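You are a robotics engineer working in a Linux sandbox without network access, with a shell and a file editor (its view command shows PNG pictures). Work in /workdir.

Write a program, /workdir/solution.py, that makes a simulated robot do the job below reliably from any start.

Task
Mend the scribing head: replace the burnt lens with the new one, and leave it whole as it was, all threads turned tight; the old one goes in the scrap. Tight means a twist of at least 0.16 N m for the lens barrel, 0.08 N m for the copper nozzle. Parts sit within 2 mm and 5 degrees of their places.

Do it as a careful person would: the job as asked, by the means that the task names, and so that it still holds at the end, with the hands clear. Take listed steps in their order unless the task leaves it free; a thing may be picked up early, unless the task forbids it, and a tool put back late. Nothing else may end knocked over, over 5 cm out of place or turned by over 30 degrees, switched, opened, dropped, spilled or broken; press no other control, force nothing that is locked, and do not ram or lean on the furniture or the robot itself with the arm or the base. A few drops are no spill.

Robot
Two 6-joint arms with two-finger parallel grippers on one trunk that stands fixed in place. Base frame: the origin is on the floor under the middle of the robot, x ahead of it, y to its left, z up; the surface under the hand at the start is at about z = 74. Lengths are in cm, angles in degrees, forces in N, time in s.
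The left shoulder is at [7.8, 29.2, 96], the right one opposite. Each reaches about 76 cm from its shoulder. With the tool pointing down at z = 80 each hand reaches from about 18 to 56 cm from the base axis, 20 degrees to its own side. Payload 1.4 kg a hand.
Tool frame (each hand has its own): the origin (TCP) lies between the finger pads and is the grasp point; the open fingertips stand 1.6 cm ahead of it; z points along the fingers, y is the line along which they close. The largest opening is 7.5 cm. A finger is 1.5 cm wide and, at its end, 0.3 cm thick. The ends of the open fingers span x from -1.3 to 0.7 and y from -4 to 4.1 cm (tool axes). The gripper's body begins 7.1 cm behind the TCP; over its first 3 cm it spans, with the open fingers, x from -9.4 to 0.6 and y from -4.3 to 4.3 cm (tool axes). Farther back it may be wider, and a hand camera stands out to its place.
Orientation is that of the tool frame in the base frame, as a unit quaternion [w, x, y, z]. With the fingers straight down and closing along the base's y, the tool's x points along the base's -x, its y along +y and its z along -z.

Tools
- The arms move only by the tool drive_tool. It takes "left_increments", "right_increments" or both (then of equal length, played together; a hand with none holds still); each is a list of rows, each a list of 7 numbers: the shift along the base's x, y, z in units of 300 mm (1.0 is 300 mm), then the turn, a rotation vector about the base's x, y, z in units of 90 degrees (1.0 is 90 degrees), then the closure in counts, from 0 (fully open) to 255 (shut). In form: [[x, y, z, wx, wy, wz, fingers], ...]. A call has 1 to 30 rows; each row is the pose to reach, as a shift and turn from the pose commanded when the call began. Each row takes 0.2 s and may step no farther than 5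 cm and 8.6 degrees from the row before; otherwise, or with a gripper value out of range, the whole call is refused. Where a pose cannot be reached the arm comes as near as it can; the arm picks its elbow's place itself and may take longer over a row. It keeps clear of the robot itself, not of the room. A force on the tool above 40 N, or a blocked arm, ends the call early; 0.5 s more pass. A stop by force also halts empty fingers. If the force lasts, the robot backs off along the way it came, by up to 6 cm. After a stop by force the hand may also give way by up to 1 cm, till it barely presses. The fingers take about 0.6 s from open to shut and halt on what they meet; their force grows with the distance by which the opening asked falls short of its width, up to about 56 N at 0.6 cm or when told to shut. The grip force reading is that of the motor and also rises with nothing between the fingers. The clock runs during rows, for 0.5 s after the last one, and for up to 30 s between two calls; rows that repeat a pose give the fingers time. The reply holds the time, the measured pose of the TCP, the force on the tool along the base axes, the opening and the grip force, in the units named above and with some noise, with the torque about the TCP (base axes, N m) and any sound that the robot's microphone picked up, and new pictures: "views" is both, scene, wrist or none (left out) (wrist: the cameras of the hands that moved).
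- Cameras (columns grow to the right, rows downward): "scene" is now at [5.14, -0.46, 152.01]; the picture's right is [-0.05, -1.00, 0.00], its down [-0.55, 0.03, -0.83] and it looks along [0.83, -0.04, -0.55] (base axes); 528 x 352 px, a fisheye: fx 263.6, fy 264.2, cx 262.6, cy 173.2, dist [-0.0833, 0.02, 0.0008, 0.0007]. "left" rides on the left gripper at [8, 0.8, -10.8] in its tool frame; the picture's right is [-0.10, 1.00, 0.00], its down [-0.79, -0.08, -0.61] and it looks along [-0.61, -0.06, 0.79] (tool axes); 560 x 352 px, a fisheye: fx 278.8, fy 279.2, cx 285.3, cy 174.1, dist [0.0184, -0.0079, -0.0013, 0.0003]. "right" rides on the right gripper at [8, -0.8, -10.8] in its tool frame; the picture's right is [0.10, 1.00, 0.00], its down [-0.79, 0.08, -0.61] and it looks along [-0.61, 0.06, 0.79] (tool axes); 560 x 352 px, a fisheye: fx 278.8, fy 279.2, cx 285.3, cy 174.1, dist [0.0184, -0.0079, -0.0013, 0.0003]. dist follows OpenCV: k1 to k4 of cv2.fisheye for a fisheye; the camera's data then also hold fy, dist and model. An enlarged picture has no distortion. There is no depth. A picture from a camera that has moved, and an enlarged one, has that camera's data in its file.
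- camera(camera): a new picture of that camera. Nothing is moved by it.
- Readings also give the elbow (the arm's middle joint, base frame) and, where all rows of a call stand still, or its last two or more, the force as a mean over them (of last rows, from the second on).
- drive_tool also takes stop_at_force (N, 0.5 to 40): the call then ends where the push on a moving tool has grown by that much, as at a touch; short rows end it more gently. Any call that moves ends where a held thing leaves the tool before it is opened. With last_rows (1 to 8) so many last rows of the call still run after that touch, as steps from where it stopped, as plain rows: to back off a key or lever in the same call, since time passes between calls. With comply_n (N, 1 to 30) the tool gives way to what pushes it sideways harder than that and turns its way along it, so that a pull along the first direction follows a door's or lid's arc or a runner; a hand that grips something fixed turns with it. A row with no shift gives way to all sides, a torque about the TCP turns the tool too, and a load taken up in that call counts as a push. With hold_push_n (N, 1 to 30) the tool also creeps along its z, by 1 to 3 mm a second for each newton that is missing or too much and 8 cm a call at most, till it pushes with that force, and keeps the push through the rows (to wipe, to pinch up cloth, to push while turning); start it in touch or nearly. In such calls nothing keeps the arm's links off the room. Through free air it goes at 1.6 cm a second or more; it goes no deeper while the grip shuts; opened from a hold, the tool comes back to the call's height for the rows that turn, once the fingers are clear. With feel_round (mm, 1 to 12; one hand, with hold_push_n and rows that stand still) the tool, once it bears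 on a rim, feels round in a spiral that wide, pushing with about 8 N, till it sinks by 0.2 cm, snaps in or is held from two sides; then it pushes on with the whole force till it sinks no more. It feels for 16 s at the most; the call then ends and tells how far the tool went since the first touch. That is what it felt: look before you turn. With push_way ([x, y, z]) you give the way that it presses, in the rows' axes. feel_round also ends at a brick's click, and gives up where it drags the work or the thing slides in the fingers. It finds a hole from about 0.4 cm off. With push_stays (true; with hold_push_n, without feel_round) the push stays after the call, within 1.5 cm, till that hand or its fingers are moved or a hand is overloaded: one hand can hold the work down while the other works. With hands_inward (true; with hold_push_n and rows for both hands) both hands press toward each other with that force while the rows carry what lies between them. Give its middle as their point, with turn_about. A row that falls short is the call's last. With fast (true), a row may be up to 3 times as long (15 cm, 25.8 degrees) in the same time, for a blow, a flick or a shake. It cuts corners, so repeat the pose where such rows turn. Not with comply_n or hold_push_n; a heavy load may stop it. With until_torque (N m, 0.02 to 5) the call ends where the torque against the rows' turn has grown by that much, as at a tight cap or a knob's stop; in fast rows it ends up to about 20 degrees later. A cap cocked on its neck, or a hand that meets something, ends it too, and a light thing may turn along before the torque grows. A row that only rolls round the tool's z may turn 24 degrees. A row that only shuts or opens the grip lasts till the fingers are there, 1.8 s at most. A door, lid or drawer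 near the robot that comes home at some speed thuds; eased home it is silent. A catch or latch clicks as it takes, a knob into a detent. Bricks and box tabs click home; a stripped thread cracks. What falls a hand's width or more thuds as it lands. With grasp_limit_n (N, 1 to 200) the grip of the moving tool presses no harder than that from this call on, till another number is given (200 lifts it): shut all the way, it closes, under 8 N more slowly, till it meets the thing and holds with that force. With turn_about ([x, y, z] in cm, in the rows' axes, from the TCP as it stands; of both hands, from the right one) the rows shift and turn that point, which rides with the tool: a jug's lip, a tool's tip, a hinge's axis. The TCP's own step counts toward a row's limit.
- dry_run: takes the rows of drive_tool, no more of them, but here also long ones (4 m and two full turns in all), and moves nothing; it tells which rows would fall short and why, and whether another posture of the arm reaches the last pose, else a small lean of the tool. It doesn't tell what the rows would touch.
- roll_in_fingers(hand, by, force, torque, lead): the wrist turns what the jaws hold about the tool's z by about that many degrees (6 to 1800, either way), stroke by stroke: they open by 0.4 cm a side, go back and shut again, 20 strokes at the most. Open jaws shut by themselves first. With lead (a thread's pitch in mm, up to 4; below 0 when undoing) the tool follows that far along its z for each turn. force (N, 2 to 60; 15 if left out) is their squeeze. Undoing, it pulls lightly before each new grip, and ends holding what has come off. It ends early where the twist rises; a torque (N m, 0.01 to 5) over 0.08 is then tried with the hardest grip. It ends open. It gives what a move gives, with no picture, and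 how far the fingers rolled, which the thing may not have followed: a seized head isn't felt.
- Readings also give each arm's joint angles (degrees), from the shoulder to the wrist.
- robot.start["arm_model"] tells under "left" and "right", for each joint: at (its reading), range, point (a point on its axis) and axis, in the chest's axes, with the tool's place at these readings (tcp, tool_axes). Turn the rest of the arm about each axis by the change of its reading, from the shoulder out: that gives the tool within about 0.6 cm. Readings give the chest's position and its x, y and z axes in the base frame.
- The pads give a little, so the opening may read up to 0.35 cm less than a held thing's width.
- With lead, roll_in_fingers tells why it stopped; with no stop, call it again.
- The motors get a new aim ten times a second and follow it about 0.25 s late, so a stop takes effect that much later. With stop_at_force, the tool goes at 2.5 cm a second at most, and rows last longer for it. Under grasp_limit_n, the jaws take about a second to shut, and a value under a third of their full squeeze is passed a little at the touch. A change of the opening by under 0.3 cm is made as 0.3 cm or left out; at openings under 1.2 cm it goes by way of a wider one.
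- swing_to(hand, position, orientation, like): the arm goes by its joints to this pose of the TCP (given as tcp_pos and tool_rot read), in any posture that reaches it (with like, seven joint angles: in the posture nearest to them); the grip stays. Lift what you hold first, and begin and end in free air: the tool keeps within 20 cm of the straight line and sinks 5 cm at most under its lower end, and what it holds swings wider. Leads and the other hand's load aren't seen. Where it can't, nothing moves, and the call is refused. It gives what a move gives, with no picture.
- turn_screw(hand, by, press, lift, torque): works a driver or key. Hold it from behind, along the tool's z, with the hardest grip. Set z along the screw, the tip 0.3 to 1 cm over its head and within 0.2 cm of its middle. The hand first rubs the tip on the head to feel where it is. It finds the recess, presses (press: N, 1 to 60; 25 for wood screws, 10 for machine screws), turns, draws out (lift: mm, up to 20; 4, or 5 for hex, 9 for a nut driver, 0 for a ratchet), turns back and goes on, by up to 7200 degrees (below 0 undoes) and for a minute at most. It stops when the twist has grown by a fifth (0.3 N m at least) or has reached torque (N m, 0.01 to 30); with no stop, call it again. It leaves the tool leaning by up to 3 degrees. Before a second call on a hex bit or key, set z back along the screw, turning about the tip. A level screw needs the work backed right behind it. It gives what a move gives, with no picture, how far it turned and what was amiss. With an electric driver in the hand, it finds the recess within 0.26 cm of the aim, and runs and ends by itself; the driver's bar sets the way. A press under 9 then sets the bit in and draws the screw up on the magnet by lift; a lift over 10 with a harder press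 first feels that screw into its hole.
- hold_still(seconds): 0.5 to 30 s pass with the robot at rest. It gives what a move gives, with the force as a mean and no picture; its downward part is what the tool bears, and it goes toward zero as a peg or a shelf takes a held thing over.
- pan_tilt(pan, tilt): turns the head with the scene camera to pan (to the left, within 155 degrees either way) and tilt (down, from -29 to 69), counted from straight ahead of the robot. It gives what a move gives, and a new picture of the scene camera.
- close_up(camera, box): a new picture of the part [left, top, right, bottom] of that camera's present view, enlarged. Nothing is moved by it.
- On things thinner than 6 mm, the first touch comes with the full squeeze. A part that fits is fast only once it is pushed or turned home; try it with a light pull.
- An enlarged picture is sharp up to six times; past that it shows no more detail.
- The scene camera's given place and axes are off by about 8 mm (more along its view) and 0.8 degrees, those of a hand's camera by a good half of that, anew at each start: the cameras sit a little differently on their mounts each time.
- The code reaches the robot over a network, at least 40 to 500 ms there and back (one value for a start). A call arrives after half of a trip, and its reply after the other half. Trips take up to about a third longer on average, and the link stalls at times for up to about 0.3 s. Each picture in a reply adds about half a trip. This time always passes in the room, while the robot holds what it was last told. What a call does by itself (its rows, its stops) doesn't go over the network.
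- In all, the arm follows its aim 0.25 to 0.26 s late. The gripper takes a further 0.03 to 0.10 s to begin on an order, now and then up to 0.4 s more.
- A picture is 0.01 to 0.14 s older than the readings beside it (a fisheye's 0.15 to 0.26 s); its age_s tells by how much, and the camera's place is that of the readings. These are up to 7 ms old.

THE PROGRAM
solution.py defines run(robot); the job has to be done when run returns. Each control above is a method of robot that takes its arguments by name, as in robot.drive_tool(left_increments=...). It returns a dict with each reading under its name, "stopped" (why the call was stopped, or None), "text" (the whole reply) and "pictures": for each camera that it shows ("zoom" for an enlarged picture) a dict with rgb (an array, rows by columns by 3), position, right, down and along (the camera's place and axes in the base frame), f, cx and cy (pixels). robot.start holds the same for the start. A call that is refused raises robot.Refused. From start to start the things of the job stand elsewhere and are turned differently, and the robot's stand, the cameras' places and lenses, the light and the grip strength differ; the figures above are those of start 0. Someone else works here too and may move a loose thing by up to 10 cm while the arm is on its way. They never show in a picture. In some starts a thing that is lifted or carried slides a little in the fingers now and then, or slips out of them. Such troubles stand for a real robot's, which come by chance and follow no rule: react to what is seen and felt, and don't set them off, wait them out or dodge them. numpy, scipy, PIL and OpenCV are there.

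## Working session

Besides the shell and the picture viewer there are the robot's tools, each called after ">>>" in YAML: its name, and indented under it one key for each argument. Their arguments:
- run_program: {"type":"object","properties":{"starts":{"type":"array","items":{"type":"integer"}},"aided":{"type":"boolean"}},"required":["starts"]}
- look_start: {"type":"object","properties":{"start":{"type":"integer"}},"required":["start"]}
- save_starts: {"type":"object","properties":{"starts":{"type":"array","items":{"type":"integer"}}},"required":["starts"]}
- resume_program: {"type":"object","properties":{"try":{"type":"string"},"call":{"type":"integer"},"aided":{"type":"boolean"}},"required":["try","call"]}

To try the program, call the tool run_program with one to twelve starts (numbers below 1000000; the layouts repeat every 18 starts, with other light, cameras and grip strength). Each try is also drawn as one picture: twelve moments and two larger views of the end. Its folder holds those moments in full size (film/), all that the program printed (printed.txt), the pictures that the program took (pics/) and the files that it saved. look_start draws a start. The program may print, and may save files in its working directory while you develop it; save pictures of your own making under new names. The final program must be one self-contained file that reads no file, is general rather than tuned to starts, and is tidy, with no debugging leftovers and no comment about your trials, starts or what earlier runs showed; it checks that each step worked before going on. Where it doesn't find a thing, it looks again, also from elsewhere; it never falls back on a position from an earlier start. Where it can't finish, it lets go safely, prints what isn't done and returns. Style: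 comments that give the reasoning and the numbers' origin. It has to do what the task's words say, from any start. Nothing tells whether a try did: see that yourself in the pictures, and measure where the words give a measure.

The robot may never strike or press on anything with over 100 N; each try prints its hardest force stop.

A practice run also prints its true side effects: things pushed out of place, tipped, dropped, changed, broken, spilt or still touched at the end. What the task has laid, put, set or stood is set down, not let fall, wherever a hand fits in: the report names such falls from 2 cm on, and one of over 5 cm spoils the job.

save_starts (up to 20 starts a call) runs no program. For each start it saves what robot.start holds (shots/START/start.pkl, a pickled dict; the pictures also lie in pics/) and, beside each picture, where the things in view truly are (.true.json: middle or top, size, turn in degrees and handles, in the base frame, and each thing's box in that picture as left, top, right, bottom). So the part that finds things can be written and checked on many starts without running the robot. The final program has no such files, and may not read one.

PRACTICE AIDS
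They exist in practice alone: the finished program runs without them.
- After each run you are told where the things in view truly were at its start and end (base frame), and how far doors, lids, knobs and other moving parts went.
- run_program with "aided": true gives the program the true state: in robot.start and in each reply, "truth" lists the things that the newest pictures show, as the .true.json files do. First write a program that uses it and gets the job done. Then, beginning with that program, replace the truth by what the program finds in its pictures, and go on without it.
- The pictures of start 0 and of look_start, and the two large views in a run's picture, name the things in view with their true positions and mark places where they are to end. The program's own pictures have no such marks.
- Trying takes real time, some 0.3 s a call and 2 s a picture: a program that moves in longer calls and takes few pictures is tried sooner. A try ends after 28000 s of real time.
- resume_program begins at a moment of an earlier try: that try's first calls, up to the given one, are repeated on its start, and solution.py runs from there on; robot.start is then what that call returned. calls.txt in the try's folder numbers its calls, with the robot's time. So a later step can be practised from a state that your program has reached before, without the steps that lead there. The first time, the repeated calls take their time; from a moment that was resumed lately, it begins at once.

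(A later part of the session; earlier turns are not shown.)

```bash
cd /workdir; cat src/a_geometry.py src/b_view.py src/c_parts.py
```

```text
import contextlib
import copy
import itertools

import cv2
import numpy as np
from scipy import ndimage
from scipy.spatial.transform import Rotation

UP = np.array([0.0, 0.0, 1.0])
BENCH = 74.0                # height of the bench top, from the task


class Trouble(Exception):
    """A step that could not be done, with the reason in words."""


class Slip(Trouble):
    """A part has left the fingers, and may have come to lie in any way."""


# ---------------------------------------------------------------- geometry
# Lengths are in cm and angles in degrees; a pose is a 4 x 4 matrix.

def unit(v):
    v = np.asarray(v, float)
    return v / np.maximum(np.linalg.norm(v, axis=-1, keepdims=True), 1e-12)


def norm(v):
    return float(np.linalg.norm(v))


def rot(v):
    return Rotation.from_rotvec(np.array(v, float), degrees=True).as_matrix()


def rotvec(R):
    return Rotation.from_matrix(R).as_rotvec(degrees=True)


def pose(p=(0, 0, 0), R=np.eye(3)):
    T = np.eye(4)
    T[:3, :3], T[:3, 3] = R, p
    return T


def inv(T):
    return pose(-T[:3, :3].T @ T[:3, 3], T[:3, :3].T)


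def apply(T, P):
    return np.asarray(P, float) @ T[:3, :3].T + T[:3, 3]


def nudge(T, d):
    """T shifted by d[:3] and turned about its own origin by the rotation vector d[3:]."""
    return pose(T[:3, 3] + d[:3], rot(d[3:]) @ T[:3, :3])


def gap(A, B):
    """The nudge that takes B to A."""
    return np.r_[A[:3, 3] - B[:3, 3], rotvec(A[:3, :3] @ B[:3, :3].T)]


def lifted(T, height):
    return pose(UP * height) @ T


def spin(angle, z=0.0):
    """A turn about a part's own axis, and a step along it."""
    return pose(UP * z, rot(UP * angle))


def standing(xy, yaw=0.0, z=BENCH):
    return pose([xy[0], xy[1], z], rot(UP * yaw))


def yaw_of(T):
    return float(np.degrees(np.arctan2(T[1, 0], T[0, 0])))


def angle_between(a, b):
    return float(np.degrees(np.arccos(np.clip(unit(a) @ unit(b), -1, 1))))


def tilt_of(T):
    return angle_between(T[:3, 2], UP)


def apart(A, B):
    """How much two poses of a round part differ, with 8 degrees between the axes counted as a centimetre."""
    return max(norm((A - B)[:3, 3]), angle_between(A[:3, 2], B[:3, 2]) / 8)


def wrap(angle, period=360.0):
    return (angle + period / 2) % period - period / 2


def tool_pose(point, heading, lean=0.0):
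    """Fingers down at `point`, the camera looking along `heading`, the tips swung forward by `lean`."""
    return pose(point, rot(UP * heading) @ rot([0, 180 - lean, 0]))


def heading_of(T):
    return float(np.degrees(np.arctan2(-T[0, 1], T[1, 1])))


def holding(height, lean, back=0.0):
    """A hold, that is an upright part's pose in the tool frame: the pads, 1 cm ahead of the TCP, lie
    `height` above its underside and `back` short of its axis."""
    return inv(backed(tool_pose([-back, 0, height], 0, lean), 1.0))


def held_at(place, hold, heading):
    """The tool's pose that has a part at `place`, turned about the part's axis to come nearest to this heading."""
    wanted, closing = rot(UP * heading)[:, 1] @ place[:3, :3], hold[1, :3]     # the tool's y, in the part's frame
    return place @ spin(np.degrees(np.arctan2(wanted[1], wanted[0]) - np.arctan2(closing[1], closing[0]))) @ inv(hold)


def backed(T, distance):
    return T @ pose([0, 0, -distance])


def line(A, B, step=1.0, turn=8.0):
    """Poses on the straight way from A to B, without A."""
    d = gap(B, A)
    n = int(max(1, np.ceil(norm(d[:3]) / step), np.ceil(norm(d[3:]) / turn)))
    return [nudge(A, d * i / n) for i in range(1, n + 1)]


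# ---------------------------------------------------------------- pictures

# Mixes of red, green and blue in which a material stands out from what lies beside it.
SHADES = {
    "dark": (-1 / 3, -1 / 3, -1 / 3), "light": (1 / 3, 1 / 3, 1 / 3), "white": (0, 0.3, 0.7),
    "copper": (1, -0.3, -0.7), "brass": (0.3, 0.7, -1), "red": (1, -0.5, -0.5), "blue": (-1, 0, 1),
}
WHITE = list(SHADES).index("white")     # in shadow it is darker than the bench, so its edges count either way
# The hues of the coloured materials, in degrees. Brass has 40, but 21 where it mirrors the red tray.
HUES = {"red": (-15, 9), "copper": (10, 31), "brass": (18, 62), "blue": (-160, -120)}


class View:
    """A picture with its camera. Colours are divided by the bench's grey, which takes out light and cast."""

    def __init__(self, picture):
        self.rgb = picture["rgb"]
        self.size = np.array(self.rgb.shape[1::-1])
        axes = np.array([picture["right"], picture["down"], picture["along"]]).T
        self.given = pose(picture["position"], Rotation.from_matrix(axes).as_matrix())
        self.T = self.given
        self.focal = np.array([picture["f"], picture.get("fy", picture["f"])])
        self.centre = np.array([picture["cx"], picture["cy"]])
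        self.fisheye = np.r_[np.array(picture["dist"])[::-1], 1.0] if picture.get("model") == "fisheye" else None
        pixels = self.rgb[::4, ::4].reshape(-1, 3).astype(np.float32)
        level = pixels.mean(1)
        grey = (np.ptp(pixels, axis=1) < 0.25 * pixels.max(1)) & (level > 0.5 * np.percentile(level, 90))
        self.image = self.rgb / np.median(pixels[grey] if grey.any() else pixels + 1, axis=0)
        self.covers = []        # convex sets of points that hide what lies behind them
        self._shades = {}

    @property
    def eye(self):
        return self.T[:3, 3]

    def pix(self, P):
        c = apply(inv(self.T), np.atleast_2d(P))
        if self.fisheye is None:
            return c[:, :2] / np.maximum(c[:, 2:], 0.1) * self.focal + self.centre
        r = np.maximum(np.hypot(c[:, 0], c[:, 1]), 1e-9)
        a = np.arctan2(r, c[:, 2])
        return c[:, :2] * (a * np.polyval(self.fisheye, a * a) / r)[:, None] * self.focal + self.centre

    def rays(self, uv):
        m = (np.atleast_2d(uv) - self.centre) / self.focal
        if self.fisheye is not None:
            a = r = np.maximum(np.hypot(m[:, 0], m[:, 1]), 1e-9)
            for _ in range(8):
                a = r / np.polyval(self.fisheye, a * a)
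            m = m * (np.tan(np.minimum(a, 1.5)) / r)[:, None]
        return unit(np.c_[m, np.ones(len(m))]) @ self.T[:3, :3].T

    def onto(self, uv, z):
        """Where the rays of these pixels meet the level z."""
        rays = self.rays(uv)
        return self.eye + rays * ((z - self.eye[2]) / np.minimum(rays[:, 2:], -0.02))

    def scale(self, point):
        """Pixels to the centimetre at this point."""
        across = unit(np.cross(self.T[:3, 1], point - self.eye))
        return 10 * norm(np.diff(self.pix([point, point + 0.1 * across]), axis=0))

    def inside(self, uv, border=3):
        return ((uv > border) & (uv < self.size - 1 - border)).all(-1)

    def shade(self, name, blur=0.8):
        if (name, blur) not in self._shades:
            self._shades[name, blur] = cv2.GaussianBlur(self.image @ np.float32(SHADES[name]), (0, 0), blur)
        return self._shades[name, blur]

    def coloured(self, name):
        """1 at the pixels that have this material's colour, else 0."""
        if name not in self._shades:
            hue, saturation, value = cv2.split(cv2.cvtColor(cv2.GaussianBlur(self.image, (0, 0), 0.8), cv2.COLOR_RGB2HSV))
            if name == "white":     # in shadow it is no lighter than the bench, but always 0.08 to 0.11 warmer
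                mask = (hue < 75) & (saturation > 0.045) & (saturation < 0.25) & (value > 0.85)
            else:
                mask = (wrap(hue) > HUES[name][0]) & (wrap(hue) < HUES[name][1]) & (saturation > 0.35) & (value > 0.25)
            self._shades[name] = np.float32(mask)
        return self._shades[name]

    def values(self, image, points):
        """The values of an image of this view at those points that show."""
        uv = self.pix(points)
        return sample(image, uv[self.inside(uv) & ~self.behind(uv, self.covers)])

    def covered(self, solids):
        """The same view with more covers."""
        view = copy.copy(self)
        view.covers = self.covers + [solid for solid in solids if apply(inv(self.T), solid)[:, 2].min() > 1]
        return view

    def behind(self, uv, solids, border=3.0):
        """Which pixels fall on the outline of one of these convex sets of points, or near it."""
        hidden = np.zeros(len(uv), bool)
        for solid in solids:
            corners = cv2.convexHull(self.pix(solid).astype(np.float32))[:, 0].astype(float)
            sides = unit(np.roll(corners, -1, 0) - corners)
            normals = np.c_[sides[:, 1], -sides[:, 0]]
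            normals *= np.sign(((corners - corners.mean(0)) * normals).sum(1))[:, None]
            hidden |= (uv @ normals.T - (corners * normals).sum(1)).max(1) < border
        return hidden


def sample(image, uv):
    return ndimage.map_coordinates(image, [uv[..., 1], uv[..., 0]], order=1, mode="nearest")


# ---------------------------------------------------------------- fitting outlines to pictures
# An outline is a table with a row for each point on a part's visible edges: the point, the edge's
# direction, the way out of the material, and the index of the shade that falls off there.

def edge(shade, points, along, out):
    along, out = np.broadcast_to(along, points.shape), np.broadcast_to(out, points.shape)
    return np.c_[points, along, out, np.full(len(points), list(SHADES).index(shade))]


def arc(shade, radius, z, count, middle=0.0, half=np.pi, centre=(0, 0), side=1):
    a = middle + half * (2 * (np.arange(count) + 0.5) / max(count, 1) - 1)
    out = np.c_[np.cos(a), np.sin(a), np.zeros(count)]
    return edge(shade, out * radius + [*centre, z], np.cross(UP, out), side * out)


def bevel(shade, eye, start, end, out, radius, count):
    """The silhouette of a rounded edge whose axis runs from start to end."""
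    points = start + np.linspace(0.06, 0.94, count)[:, None] * (end - start)
    along = unit(end - start)
    normal = unit(np.cross(along, points - eye))
    normal *= np.sign(normal @ out)[:, None]
    return edge(shade, points + radius * normal, along, normal)


def placed(T, edges):
    edges = np.vstack(edges)
    return np.c_[apply(T, edges[:, :3]), edges[:, 3:6] @ T[:3, :3].T, edges[:, 6:9] @ T[:3, :3].T, edges[:, 9]]


def unhidden(view, edges, solids):
    uv = view.pix(edges[:, :3])
    return edges[view.inside(uv) & ~view.behind(uv, solids)]


def in_picture(view, edges):
    """The pixels of an outline, and its outward normals there."""
    uv = view.pix(edges[:, :3])
    along = unit(view.pix(edges[:, :3] + 0.01 * edges[:, 3:6]) - uv)
    normal = np.c_[along[:, 1], -along[:, 0]]
    out = view.pix(edges[:, :3] + 0.01 * edges[:, 6:9]) - uv
    return uv, normal * np.sign((out * normal).sum(1))[:, None]


def find_edges(view, edges, reach):
    """How far along each normal, within `reach` pixels, the shade falls most steeply, and whether it does."""
    uv, normal = in_picture(view, edges)
    steps = np.arange(-np.ceil(reach) - 1.5, np.ceil(reach) + 1.6, 0.5)
    profile = np.zeros((len(uv), len(steps)))
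    for index, shade in enumerate(SHADES):
        rows = edges[:, 9] == index
        if rows.any():
            profile[rows] = sample(view.shade(shade), uv[rows, None] + steps[:, None] * normal[rows, None])
    fall, steps = profile[:, :-2] - profile[:, 2:], steps[1:-1]
    fall = np.where(edges[:, 9:] == WHITE, np.abs(fall), fall)
    peak = (fall[:, 1:-1] >= fall[:, :-2]) & (fall[:, 1:-1] >= fall[:, 2:])
    # Near edges are favoured, and beyond a clear step more contrast counts for nothing.
    merit = np.minimum(fall[:, 1:-1], 0.12) * peak * np.exp(-0.5 * (steps[1:-1] / reach) ** 2)
    k, rows = merit.argmax(1) + 1, np.arange(len(uv))
    before, at, after = fall[rows, k - 1], fall[rows, k], fall[rows, k + 1]
    offset = steps[k] + 0.25 * np.clip((before - after) / np.minimum(before + after - 2 * at, -1e-6), -1, 1)
    return uv, normal, offset, merit.max(1) > 0.02      # 2 % of the bench's grey is above the grain


class Fit:
    """A part's pose in a view; `share` of its outline's `count` points was found there, `doubt` is the pose's covariance."""

    def __init__(self, T, share=0.0, count=0, doubt=None):
        self.T, self.share, self.doubt = T, share, doubt
        self.score = count * (2 * share - 1)        # points found less points missed


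def refine(view, outline, T, slack, reach, prior=None):
    """Pull outline(view, T) on to the picture's edges. `slack` is how far the pose may well lie from
    `prior` (shift and turn, in the base's axes), `reach` how far off the outline may be at first (cm)."""
    prior = T if prior is None else prior
    stiffness = np.diag(1 / np.square(slack))
    reach = max(3.0, reach * view.scale(T[:3, 3]))
    for reach in [*np.geomspace(reach, 3.0, 5), 2.5, 2.5]:
        edges = outline(view, T)
        if len(edges) < 12:
            return Fit(T)
        uv, normal, offset, found = find_edges(view, edges, reach)
        pull = np.stack([((view.pix(edges[:, :3] + 0.01 * e) - uv) * normal).sum(1) / 0.01 for e in np.eye(3)], 1)
        J = np.c_[pull, np.radians(np.cross(edges[:, :3] - T[:3, 3], pull))]
        step, strayed = np.zeros(6), gap(T, prior)
        for width in np.geomspace(reach, max(1.5, reach / 2.5), 4):
            # Neighbouring points err alike, so each counts as good to a quarter of the width only.
            miss = offset - J @ step
            weight = found / (1 + (2 * miss / width) ** 2) ** 2 / (width / 2) ** 2
            information = J.T @ (J * weight[:, None]) + stiffness
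            step = np.linalg.solve(information, J.T @ (weight * offset) - stiffness @ strayed)
        T = nudge(T, step)
    return Fit(T, float(np.mean(found & (np.abs(offset - J @ step) < 1.5))), len(edges), np.linalg.inv(information))


def search(view, outline, guesses, reach):
    """Slide each guess's outline over the picture by up to `reach` cm; the pose that suits the edges best."""
    best, best_score, slopes = guesses[0], -np.inf, {}
    for T in guesses:
        edges = outline(view, T)
        if len(edges) < 12:
            continue
        edges = edges[::max(1, len(edges) // 80)]
        middle = edges[:, :3].mean(0)
        uv, normal = in_picture(view, edges)
        span = reach * view.scale(middle)
        stride = int(np.clip(span / 22, 2, 5))
        count = int(span // stride)
        shifts = stride * np.mgrid[-count:count + 1, -count:count + 1].reshape(2, -1).T
        score = np.zeros(len(shifts))
        for index in np.unique(edges[:, 9]).astype(int):
            if (index, stride) not in slopes:
                slopes[index, stride] = np.gradient(view.shade(list(SHADES)[index], 0.7 * stride))
            down, right = slopes[index, stride]
            rows = edges[:, 9] == index
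            at = np.clip(np.round(uv[rows]).astype(int)[:, None] + shifts, 0, view.size - 1)
            gx, gy = right[at[..., 1], at[..., 0]], down[at[..., 1], at[..., 0]]
            fall = -(gx * normal[rows, :1] + gy * normal[rows, 1:])
            fall = np.abs(fall) if index == WHITE else fall
< truncated lines 359-516 >
...he cylinders that hold it), and the `mark` by which it is
    spotted from afar (colour, height and width)."""

    yaws = [0]      # the turns in which it looks different
    sure = 0.75     # the share of its outline that tells it from all else in a picture
    rings = ()      # the lenses and rings that it holds, from the bottom up
    T = None
    floor = BENCH   # what it stands on
    hold = None     # its pose in the tool frame, while it is held
    toppled = False     # whether it has fallen and is yet to be stood on the bench
    settles = (0, 0)    # from what tilt it drops to rest when it is let go: on its foot, and on its side

    @property
    def height(self):
        return max(top for _, _, top in self.posts())

    @property
    def centre(self):
        return apply(self.T, UP * self.height / 2)

    def solids(self, T):
        return [cylinder(T, *post) for post in self.posts()]

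    def gaps(self, points):
        return [post_gap(points, *post) for post in self.posts()]

    def distance(self, points):
        """About how far these points are from the thing; below zero inside it."""
        return np.min(self.gaps(apply(inv(self.T), points)), axis=0)

    def holds(self, part):
        return part is self or bool(set(self.rings) & set(part.rings))

    def seat(self, part):
        """How high on this thing a part's underside lies, or would lie if it were put on."""
        return PITCH * len([ring for ring in self.rings if ring not in part.rings])

    def give(self, part):
        self.rings = [ring for ring in self.rings if ring not in part.rings]

    def take(self, part):
        self.rings = [*self.rings, *part.rings]

    def visible(self, view, T):
        return unhidden(view, self.outline(view, T), view.covers)

    def guess(self, view, T, reach, yaws):
        return search(view, self.visible, [T @ spin(yaw) for yaw in yaws], reach)

    def eased(self, hold, place):
        """A hold to set a fallen part down by. It arrives tilted, which spares the hand as much lean."""
        lean = wrap(np.degrees(np.arctan2(-hold[0, 2], -hold[2, 2])) + tilt_of(place), 180)
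        tilt = np.clip(lean - np.clip(lean, -15, 35), *self.settles[tilt_of(place) > 45] * np.array([-1, 1])) * self.toppled
        middle = apply(hold, UP * self.height / 2)
        return pose(middle, rot([0, -tilt, 0])) @ pose(-middle) @ hold

    def rivals(self, view, T):
        """The poses that are easily mistaken for T."""
        return []

    def genuine(self, view, T):
        """Whether the colours at a pose that suits the outline are this thing's."""
        return True


class Tray(Thing):
    name = "scrap tray"
    yaws = range(0, 90, 6)
    sure = 0.4      # its label breaks the outline, and nothing else is so large and red

    def posts(self):
        return [(1.35 * TRAY_HALF, 0, TRAY_H)]

    def solids(self, T):
        return [cuboid(T, TRAY_HALF, TRAY_HALF, 0, TRAY_H)]

    def gaps(self, points):
        outer = box_gap(points, [TRAY_HALF, TRAY_HALF, TRAY_H])
        return [np.maximum(outer, TRAY_HALF - 0.6 - np.abs(points[..., :2]).max(-1))]

    def mark(self):
        return "red", TRAY_H / 2, 2.4 * TRAY_HALF

    def outline(self, view, T):
        return placed(T, box_outline(view, T, "red", np.array([TRAY_HALF, TRAY_HALF, TRAY_H]), 0.2, 20))


class Barrel(Thing):
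    """The barrel with the nozzle on it. Held 4.2 cm above its rim, the nozzle's tip just clears the palm."""

    name = "barrel"
    width, grip_height, grip_force = 2 * BARREL_R, 4.2, 45
    depth = SEAT + SPIGOT + 4 * PITCH - RIM_FREE        # how far it goes down over the stack

    def posts(self):
        return [(BARREL_R, 0, BARREL_SHOULDER), (NOZZLE_R, BARREL_SHOULDER, NOZZLE_TIP)]

    def holding(self, lean):
        return holding(self.grip_height, lean)

    def mark(self):
        return "copper", NOZZLE_SHOULDER, 2 * NOZZLE_R

    def body(self, view, T):
        """What hides the nozzle from an eye that is nearer the open end."""
        return [cylinder(T, BARREL_R, 0, BARREL_SHOULDER)] * int(beyond(view, T, NOZZLE_FOOT, -1))

    def outline(self, view, T):
        """Grey metal hardly shows against the bench: what does is the nozzle, the rim before the head, and the dark bore."""
        if not self.toppled:
            rim = rim_outline(view, T, "light", BARREL_R, 0, -1, 30 * (T[2, 3] > BENCH + 3.5), free=False)
            return np.vstack([nozzle_outline(view, T), rim])
        edges = [unhidden(view, nozzle_outline(view, T), self.body(view, T)),
                 flank_outline(view, T, "light", [BARREL_R] * 2, [0, BARREL_SHOULDER], 8)]
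        if beyond(view, T, -3, -1):
            near = facing(view, T, BARREL_R)[0]
            edges.append(placed(T, [arc("light", BARREL_BORE, 0.2, 20, near + np.pi, 1.5, side=-1),
                                    arc("light", BARREL_BORE + 0.17, 0, 16, near, 1.1, side=-1)]))
        return np.vstack(edges)

    def genuine(self, view, T):
        view = view.covered(self.body(view, T)) if self.toppled else view
        return wall_is(view, T, "copper", NOZZLE_R, NOZZLE_FOOT, NOZZLE_SHOULDER)


class Pile(Thing):
    """One or more rings, nested from the bottom up. The fingers take the lowest, and the others ride on it."""

    # The fingertips end 0.7 cm under the grip: half a centimetre clear of the ring below.
    width, grip_height, grip_force, depth = 2 * RING_R, 1.6, 15, SPIGOT
    settles = (24, 11)      # half of what would tip it over

    def __init__(self, rings):
        self.rings = list(rings)

    @property
    def name(self):
        return self.rings[0] + " with what is on it" * (len(self.rings) > 1)

    def posts(self):
        return [(RING_R, SPIGOT, SPIGOT + PITCH * len(self.rings))]

    def holding(self, lean):
        """Fingers that come from the side or from below reach less far down the wall."""
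        return holding(np.interp(abs(lean), [45, 135], [self.grip_height, RING_H + SPIGOT - self.grip_height]), lean)

    def mark(self):
        return RINGS[self.rings[-1]], PITCH * len(self.rings), 2.2 * RING_R

    def outline(self, view, T):
        in_collar = abs(T[2, 3] - BENCH - SEAT) < 0.7 and RINGS[self.rings[0]] == "brass"
        edges = [ring_outline(view, T @ spin(0, PITCH * level), RINGS[ring], bare=ring == self.rings[-1],
                              stands_out=level > 0 or not (in_collar or self.toppled))
                 for level, ring in enumerate(self.rings)]
        if not self.toppled:
            return np.vstack(edges)
        # Fallen rings lie half in one another: an edge is hidden where another ring's colour lies inside it.
        edges = np.vstack([*edges, underside_outline(view, T, RINGS[self.rings[0]])])
        uv, normal = in_picture(view, edges)
        inside = uv - normal * 0.1 * view.scale(T[:3, 3])
        foreign = set(RINGS.values()) - {RINGS[ring] for ring in self.rings}
        return edges[sum((sample(view.coloured(colour), inside) for colour in foreign), np.zeros(len(edges))) < 0.5]

    def rivals(self, view, T):
        """A ring's wall has the same silhouette upside down, and turned half round about the line of sight."""
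        middle = apply(T, UP * (RING_H + SPIGOT) / 2)
        turned = pose(middle, rot(180 * unit(middle - view.eye))) @ pose(-middle) @ T
        over = pose(UP * (RING_H + SPIGOT), rot([180, 0, 0]))
        return [T @ over, turned, turned @ over] if len(self.rings) == 1 else []

    def genuine(self, view, T):
        """The burnt glass is scorched orange from 0.5 to 1 cm off its middle; the new one is pale blue."""
        if not all(wall_is(view, T @ spin(0, PITCH * level), RINGS[ring], RING_R, SPIGOT, RING_H)
                   for level, ring in enumerate(self.rings)):
            return False
        glass, eye = arc("dark", 0.75, 1.2, 24)[:, :3], apply(inv(T), view.eye)
        in_mouth = np.linalg.norm((glass + (eye - glass) * (RING_H - 1.2) / (eye[2] - 1.2))[:, :2], axis=1) < MOUTH_R - 0.1
        glass = view.values(view.shade("copper"), apply(T, glass[in_mouth & (eye[2] > RING_H)]))
        return self.rings[-1] not in (BURNT, NEW) or len(glass) < 12 or (np.median(glass) > 0.15) == (self.rings[-1] == BURNT)


class Thread:
    """A part that screws on to the head: its width, the height at which to grip it, the twist to give it
    and the push that keeps the head from turning along."""

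    def __init__(self, name, width, height, torque, press):
        self.name, self.width, self.height, self.torque, self.press = name, width, height, torque, press
        self.undone = 0.0       # degrees
        self.tight = False      # whether it has been felt to be tight


class Head(Thing):
    """The base with its collar, the rings in the collar and the barrel, if that is on."""

    name = "head"
    yaws = range(0, 180, 6)

    def __init__(self, rings, barrel):
        self.rings, self.barrel = list(rings), barrel
        # The torque reading errs by up to 0.1 N m, so each twist is well over what the task asks.
        self.thread = Thread("barrel", Barrel.width, RIM_TIGHT + Barrel.grip_height + 0.15, 0.45, 20)
        self.nozzle = Thread("nozzle", 2 * NOZZLE_R, RIM_TIGHT + NOZZLE_FOOT + 0.75, 0.2, 10)
        self.dragged = 0.0      # degrees by which the hand has turned the whole head
        self.askew = False      # whether its topmost part has to come off and go on anew

    @property
    def rim(self):
        return np.interp(self.thread.undone, [0, THREAD], [RIM_TIGHT, RIM_FREE])

    @property
    def top(self):
        """What shows on the base. The barrel hides the rings."""
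        return self.barrel or (Pile(self.rings) if self.rings else None)

    def holds(self, part):
        return part is self.barrel or super().holds(part)

    def place(self, part):
        return self.T @ spin(0, self.seat(part))

    def seat(self, part):
        return self.rim if isinstance(part, Barrel) else SEAT + super().seat(part)

    def give(self, part):
        super().give(part)
        self.barrel, self.askew = None, False

    def take(self, part):
        super().take(part)
        part.toppled = False
        self.barrel = part if isinstance(part, Barrel) else None

    def posts(self):
        posts, top = [(norm(PLATE[:2]), 0, PLATE[2]), (1.4 * BLOCK, 0, BLOCK_TOP), (COLLAR_R, BLOCK_TOP, COLLAR_TOP)], self.top
        return posts + [(radius, self.seat(top) + low, self.seat(top) + high) for radius, low, high in (top.posts() if top else [])]

    def gaps(self, points):
        """The gas fitting stands out from one end of the block, as far as the plate does."""
        return [box_gap(points, PLATE), box_gap(points, [PLATE[0], BLOCK, BLOCK_TOP - 1]),
                box_gap(points, [BLOCK, BLOCK, BLOCK_TOP]), *super().gaps(points)[2:]]

    def mark(self):
        if not self.top:
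            return "brass", COLLAR_TOP, 2 * COLLAR_R
        colour, height, width = self.top.mark()
        return colour, self.seat(self.top) + height, width

    def outline(self, view, T):
        # Each layer hides what lies below it.
        edges, top = unhidden(view, base_outline(view, T), [cylinder(T, COLLAR_R, BLOCK_TOP, COLLAR_TOP)]), self.top
        edges = np.vstack([edges, ring_outline(view, T, "brass", COLLAR_R, BLOCK_TOP - 0.02, COLLAR_TOP, not top)])
        if top:
            seat = T @ spin(0, self.seat(top))
            edges = np.vstack([unhidden(view, edges, top.solids(seat)), top.outline(view, seat)])
        return edges

    def genuine(self, view, T):
        return not self.top or self.top.genuine(view, T @ spin(0, self.seat(self.top)))

    def guess(self, view, T, reach, yaws):
        """A camera that is a few degrees off sees the nozzle beside its place, so it is sought by itself."""
        if reach < 2 or not self.barrel:
            return super().guess(view, T, reach, yaws)

        def base(view, T):
            edges = self.visible(view, T)
            return edges[apply(inv(T), edges[:, :3])[:, 2] < BLOCK_TOP + 0.05]

        foot = search(view, base, [T @ spin(yaw) for yaw in yaws], reach)
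        barrel = search(view, nozzle_outline, [T @ spin(0, self.rim)], reach)
        axis = unit(apply(barrel, UP * NOZZLE_SHOULDER) - foot[:3, 3])
        return nudge(foot, np.r_[0, 0, 0, np.degrees(np.cross(foot[:3, 2], axis))])


def marks(view, thing):
    """Each patch in a picture that has the colour and size of a thing's mark, as the point where that would be."""
    colour, height, width = thing.mark()
    patches, _ = ndimage.label(ndimage.binary_closing(view.coloured(colour), iterations=2))
    for rows, columns in ndimage.find_objects(patches):
        low, high = np.array([columns.start, rows.start]), np.array([columns.stop, rows.stop])
        mark = view.onto((low + high - 1) / 2, BENCH + height)[0]
        if view.inside(np.array([low, high])).all() and 0.4 < (high - low).max() / view.scale(mark) / width < 1.9:
            yield mark


def best_fit(view, thing, fits):
    """Of fits in different attitudes, the one that explains the most and does not lie in the bench."""
    fits = [fit for fit in fits if fit.score > 0 and thing.genuine(view, fit.T)
            and np.vstack(thing.solids(fit.T))[:, 2].min() > BENCH - 1]
    return max(fits, key=lambda fit: fit.score, default=Fit(thing.T))


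def weigh_rivals(view, thing, fit):
    rivals = [refine(view, thing.visible, T, TOPPLED, 0.3) for T in thing.rivals(view, fit.T)] if fit.score > 0 else []
    return best_fit(view, thing, [fit, *rivals])


def fit_standing(view, thing, mark):
    """Fit a thing that stands with its mark about at this point."""
    guess = thing.guess(view, standing(mark), max(2.0, thing.mark()[2] / 3), thing.yaws)
    slack = STANDING if view.eye[2] < BENCH + 55 else FROM_AFAR
    fit = refine(view, thing.visible, guess, slack, 0.4, standing(guess[:2, 3], yaw_of(guess)))
    return fit if thing.genuine(view, fit.T) else Fit(thing.T)


def fit_fallen(view, thing, mark):
    """Fit a part in any attitude, with its mark on the line of sight to this point. The attitudes tried
    lie some 30 degrees apart. Rings that lie on their side are loose, so a pile counts only if it stands."""
    tilts = zip(range(0, 181, 30), (1, 6, 10, 14, 10, 6, 1)) if len(thing.rings) < 2 else [(0, 1)]
    fits = []
    for R in (rot(UP * yaw) @ rot([0, tilt, 0]) for tilt, count in tilts for yaw in np.arange(count) * 360 / count):
        offset = R[:, 2] * (thing.mark()[1] - 0.3)
        height = offset[2] - np.vstack(thing.solids(pose(R=R)))[:, 2].min()
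        guess = search(view, thing.visible, [pose(view.onto(view.pix(mark), BENCH + height)[0] - offset, R)], 1.3)
        if thing.genuine(view, guess):
            fits.append(refine(view, thing.visible, guess, [2, 2, 2, 20, 20, 20], 0.45))
    fits = [fit for fit in fits if len(thing.rings) < 2 or (tilt_of(fit.T) < 30 and fit.share > 0.8)]
    return weigh_rivals(view, thing, best_fit(view, thing, fits))
```

```bash
cd /workdir; tail -12 src/b_view.py; sed -n 1,150p src/c_parts.py
```

```text
            at = np.clip(np.round(uv[rows]).astype(int)[:, None] + shifts, 0, view.size - 1)
            gx, gy = right[at[..., 1], at[..., 0]], down[at[..., 1], at[..., 0]]
            fall = -(gx * normal[rows, :1] + gy * normal[rows, 1:])
            fall = np.abs(fall) if index == WHITE else fall
            # Edges that run another way count for little; a step of 20 % of the grey is a full one.
            score += np.clip(2 * fall - np.hypot(gx, gy), 0, 0.11 / stride).sum(0) * stride / len(edges)
        if score.max() > best_score:
            ray = view.rays(view.pix(middle) + shifts[score.argmax()])[0]
            best_score, best = score.max(), pose(view.eye + ray * norm(middle - view.eye) - middle) @ T
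    return best


# ---------------------------------------------------------------- the parts
# Dimensions were measured in enlarged hand-camera pictures. Each part's frame has its origin in the
# middle of its underside and z along its axis.

PLATE = np.array([4.2, 3.2, 0.83])      # half length, half width and height of the head's foot plate
WASHERS = [(x, y) for x in (3.4, -3.4) for y in (2.4, -2.4)]
BLOCK, BLOCK_TOP = 2.37, 4.2            # half width and top of the block on the plate
COLLAR_R, COLLAR_TOP = 1.8, 5.2         # the brass collar on the block
SEAT = 4.8                              # underside of a lens that sits in the collar
RING_R, RING_H, MOUTH_R = 1.745, 1.8, 1.5       # the lenses and rings are all of one size
SPIGOT, PITCH = 0.4, 1.4                # each ring's narrower foot sinks into the ring below
SPIGOT_R, BORE_R = 1.4, 1.145           # it ends in a chamfer of 0.15 cm
RIM_TIGHT, RIM_FREE = 4.3, 4.6          # the barrel's rim above the bench: screwed home, and off its thread
THREAD = 1080                           # that is three turns, at 1 mm a turn
BARREL_R, BARREL_SHOULDER = 2.32, 6.88  # its knurled wall: radius and height
BARREL_BORE = 1.83                      # its radius inside a chamfer of 0.2 cm
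NOZZLE_R, NOZZLE_FOOT, NOZZLE_SHOULDER, NOZZLE_TIP = 1.215, 8.22, 9.15, 10.2    # above the barrel's rim
CONE_R = (1.05, 0.18)                   # the nozzle's radius at its shoulder and its tip
TRAY_HALF, TRAY_H, TRAY_FLOOR = 5.93, 2.2, 0.4

BURNT, NEW = "burnt lens", "new lens"
ABOVE_LENS = ["spacer ring", "cover window", "gas ring"]        # from the bottom up, as on the leaflet
RINGS = {BURNT: "brass", NEW: "brass", **dict(zip(ABOVE_LENS, ("white", "red", "blue")))}

# How far a thing's pose may lie from what is expected (cm, then degrees).
STANDING = [2, 2, 0.25, 0.8, 0.8, 5]
FROM_AFAR = [2, 2, 0.05, 1, 1, 5]
FREE = [0.5, 0.5, 0.5, 3, 3, 3]
TOPPLED = [1, 1, 1, 8, 8, 8]


def cylinder(T, radius, bottom, top):
    return apply(T, np.vstack([arc("dark", radius, z, 16)[:, :3] for z in (bottom, top)]))


def cuboid(T, half_x, half_y, bottom, top):
    return apply(T, [(x, y, z) for x in (half_x, -half_x) for y in (half_y, -half_y) for z in (bottom, top)])


def post_gap(points, radius, bottom, top):
    """About how far points are from a cylinder, in its frame."""
    return np.max([np.hypot(points[..., 0], points[..., 1]) - radius, bottom - points[..., 2], points[..., 2] - top], axis=0)


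def box_gap(points, half):
    return (np.concatenate([np.abs(points[..., :2]), points[..., 2:]], -1) - half).max(-1)


def facing(view, T, radius):
    """The eye's bearing in the part's frame, and half the angle of a cylinder's wall that it sees."""
    eye = apply(inv(T), view.eye)
    return np.arctan2(eye[1], eye[0]), np.arccos(np.clip(radius / max(norm(eye[:2]), 1e-6), -0.95, 0.95))


def beyond(view, T, z, up):
    """Whether the eye is above (`up` is 1) or below (-1) this height in a part's frame."""
    return up * (apply(inv(T), view.eye)[2] - z) > 0


def rim_outline(view, T, shade, radius, z, up, count, free=True):
    """What shows of a cylinder's upper or lower rim: the far side of a `free` end that faces the eye, else the near."""
    bearing, half = facing(view, T, radius)
    if free and beyond(view, T, z, up):
        bearing, half = bearing + np.pi, np.pi - half
    edges = arc(shade, radius, z, count, bearing, 0.93 * half)
    edges[:, 8] = up
    return placed(T, [edges])


def flank_outline(view, T, shade, radii, heights, count=6):
    """The two straight sides of a cylinder or cone that has these radii at these two heights."""
    radius = np.polyval(np.polyfit(heights, radii, 1), apply(inv(T), view.eye)[2])
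    bearing, half = facing(view, T, radius)
    edges = []
    for out in arc(shade, 1, 0, 2, bearing, 2 * half)[:, :3]:
        start, end = np.outer(radii, out) + np.outer(heights, UP)
        edges.append(edge(shade, np.linspace(start, end, count + 2)[1:-1], unit(end - start), out))
    return placed(T, edges)


def box_outline(view, T, shade, half, radius, count, foot=True):
    """The silhouette of a box with rounded edges: its near sides' feet and its far sides' tops."""
    eye, edges = apply(inv(T), view.eye), []
    for out in np.array([(1, 0, 0), (-1, 0, 0), (0, 1, 0), (0, -1, 0)], float):
        middle, along = out * (half - radius), np.cross(UP, out) * (half - radius)
        near = (eye - middle) @ out > 0
        middle = middle + UP * (0.75 * radius if near else half[2] - radius)
        if foot or not near:
            edges.append(bevel(shade, eye, middle - along, middle + along, out, radius, count))
    return edges


def base_outline(view, T):
    """The dark plate and block against the bench, and the washers."""
    plate = box_outline(view, T, "dark", PLATE, 0.12, 24)
    for centre in WASHERS:
        plate += [arc("dark", 0.164, 1.02, 8, centre=centre), arc("light", 0.34, 0.99, 12, centre=centre)]
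    block = box_outline(view, T, "dark", np.array([BLOCK, BLOCK, BLOCK_TOP]), 0.12, 16, foot=False)
    return np.vstack([unhidden(view, placed(T, plate), [cuboid(T, BLOCK, BLOCK, PLATE[2], BLOCK_TOP)]),
                      unhidden(view, placed(T, block), [cuboid(T, *PLATE[:2], 0, PLATE[2])])])


def nozzle_outline(view, T):
    """The copper nozzle, in the barrel's frame: its knurled wall, and the cone where that stands out from it."""
    wall = np.vstack([rim_outline(view, T, "copper", NOZZLE_R, NOZZLE_FOOT, -1, 24, free=False),
                      rim_outline(view, T, "copper", NOZZLE_R, NOZZLE_SHOULDER, 1, 24),
                      flank_outline(view, T, "copper", [NOZZLE_R] * 2, [NOZZLE_FOOT, NOZZLE_SHOULDER], 3)])
    tip = flank_outline(view, T, "copper", CONE_R, [NOZZLE_SHOULDER, NOZZLE_TIP])
    cone = np.vstack([cylinder(T, radius, z, z) for radius, z in zip(CONE_R, (NOZZLE_SHOULDER, NOZZLE_TIP))])
    edges = [unhidden(view, wall, [cone]), unhidden(view, tip, [cylinder(T, NOZZLE_R, NOZZLE_FOOT, NOZZLE_SHOULDER)])]
    if beyond(view, T, NOZZLE_TIP + 5, 1):
        edges.append(placed(T, [arc("dark", 0.075, NOZZLE_TIP, 6)]))
    return np.vstack(edges)


def ring_outline(view, T, shade, radius=RING_R, foot=SPIGOT, top=RING_H, bare=True, stands_out=True):
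    """A ring's wall against what lies around it, and its rims if it is `bare` of other rings. Its foot
    `stands_out` unless it sits on its own colour. Bevels take 0.02 cm off the edges."""
    edges = [rim_outline(view, T, shade, radius - 0.015, foot + 0.02, -1, 24 * stands_out, free=False),
             flank_outline(view, T, shade, [radius] * 2, [foot, top])]
    if bare:
        edges.append(rim_outline(view, T, shade, radius - 0.03, top - 0.025, 1, 28))
    if bare and beyond(view, T, top + 3, 1):
        edges.append(placed(T, [arc(shade, radius - RING_R + MOUTH_R, top, 16, facing(view, T, radius)[0], 1.0, side=-1)]))
    return np.vstack(edges)


def underside_outline(view, T, shade):
    """The lower end of a ring that does not stand on it. Only this tells its top from its bottom."""
    spigot = np.vstack([rim_outline(view, T, shade, SPIGOT_R - 0.15, 0, -1, 28),
                        flank_outline(view, T, shade, [SPIGOT_R] * 2, [0.15, SPIGOT], 2)])
    shoulder = rim_outline(view, T, shade, RING_R - 0.02, SPIGOT + 0.02, -1, 24)
    edges = [unhidden(view, spigot, [cylinder(T, RING_R, SPIGOT, RING_H)]),
             unhidden(view, shoulder, [cylinder(T, SPIGOT_R, 0, SPIGOT)])]
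    if beyond(view, T, -3, -1):
        edges.append(placed(T, [arc(shade, BORE_R, 0, 32, side=-1)]))
    return np.vstack(edges)


def wall_is(view, T, colour, radius, bottom, top):
    """Whether a cylinder's near wall has this colour, as far as it shows."""
    bearing, _ = facing(view, T, radius)
    wall = np.vstack([arc("dark", radius, z, 9, bearing, 0.7)[:, :3] for z in np.linspace(bottom, top, 7)[2:5]])
    coloured = view.values(view.coloured(colour), apply(T, wall))
    return len(coloured) < 6 or coloured.mean() > 0.5


class Thing:
    """Something on the bench, with the pose T at which it was last seen. A subclass gives its `outline`,
    its `posts` (radius, bottom and top of the cylinders that hold it), and the `mark` by which it is
```

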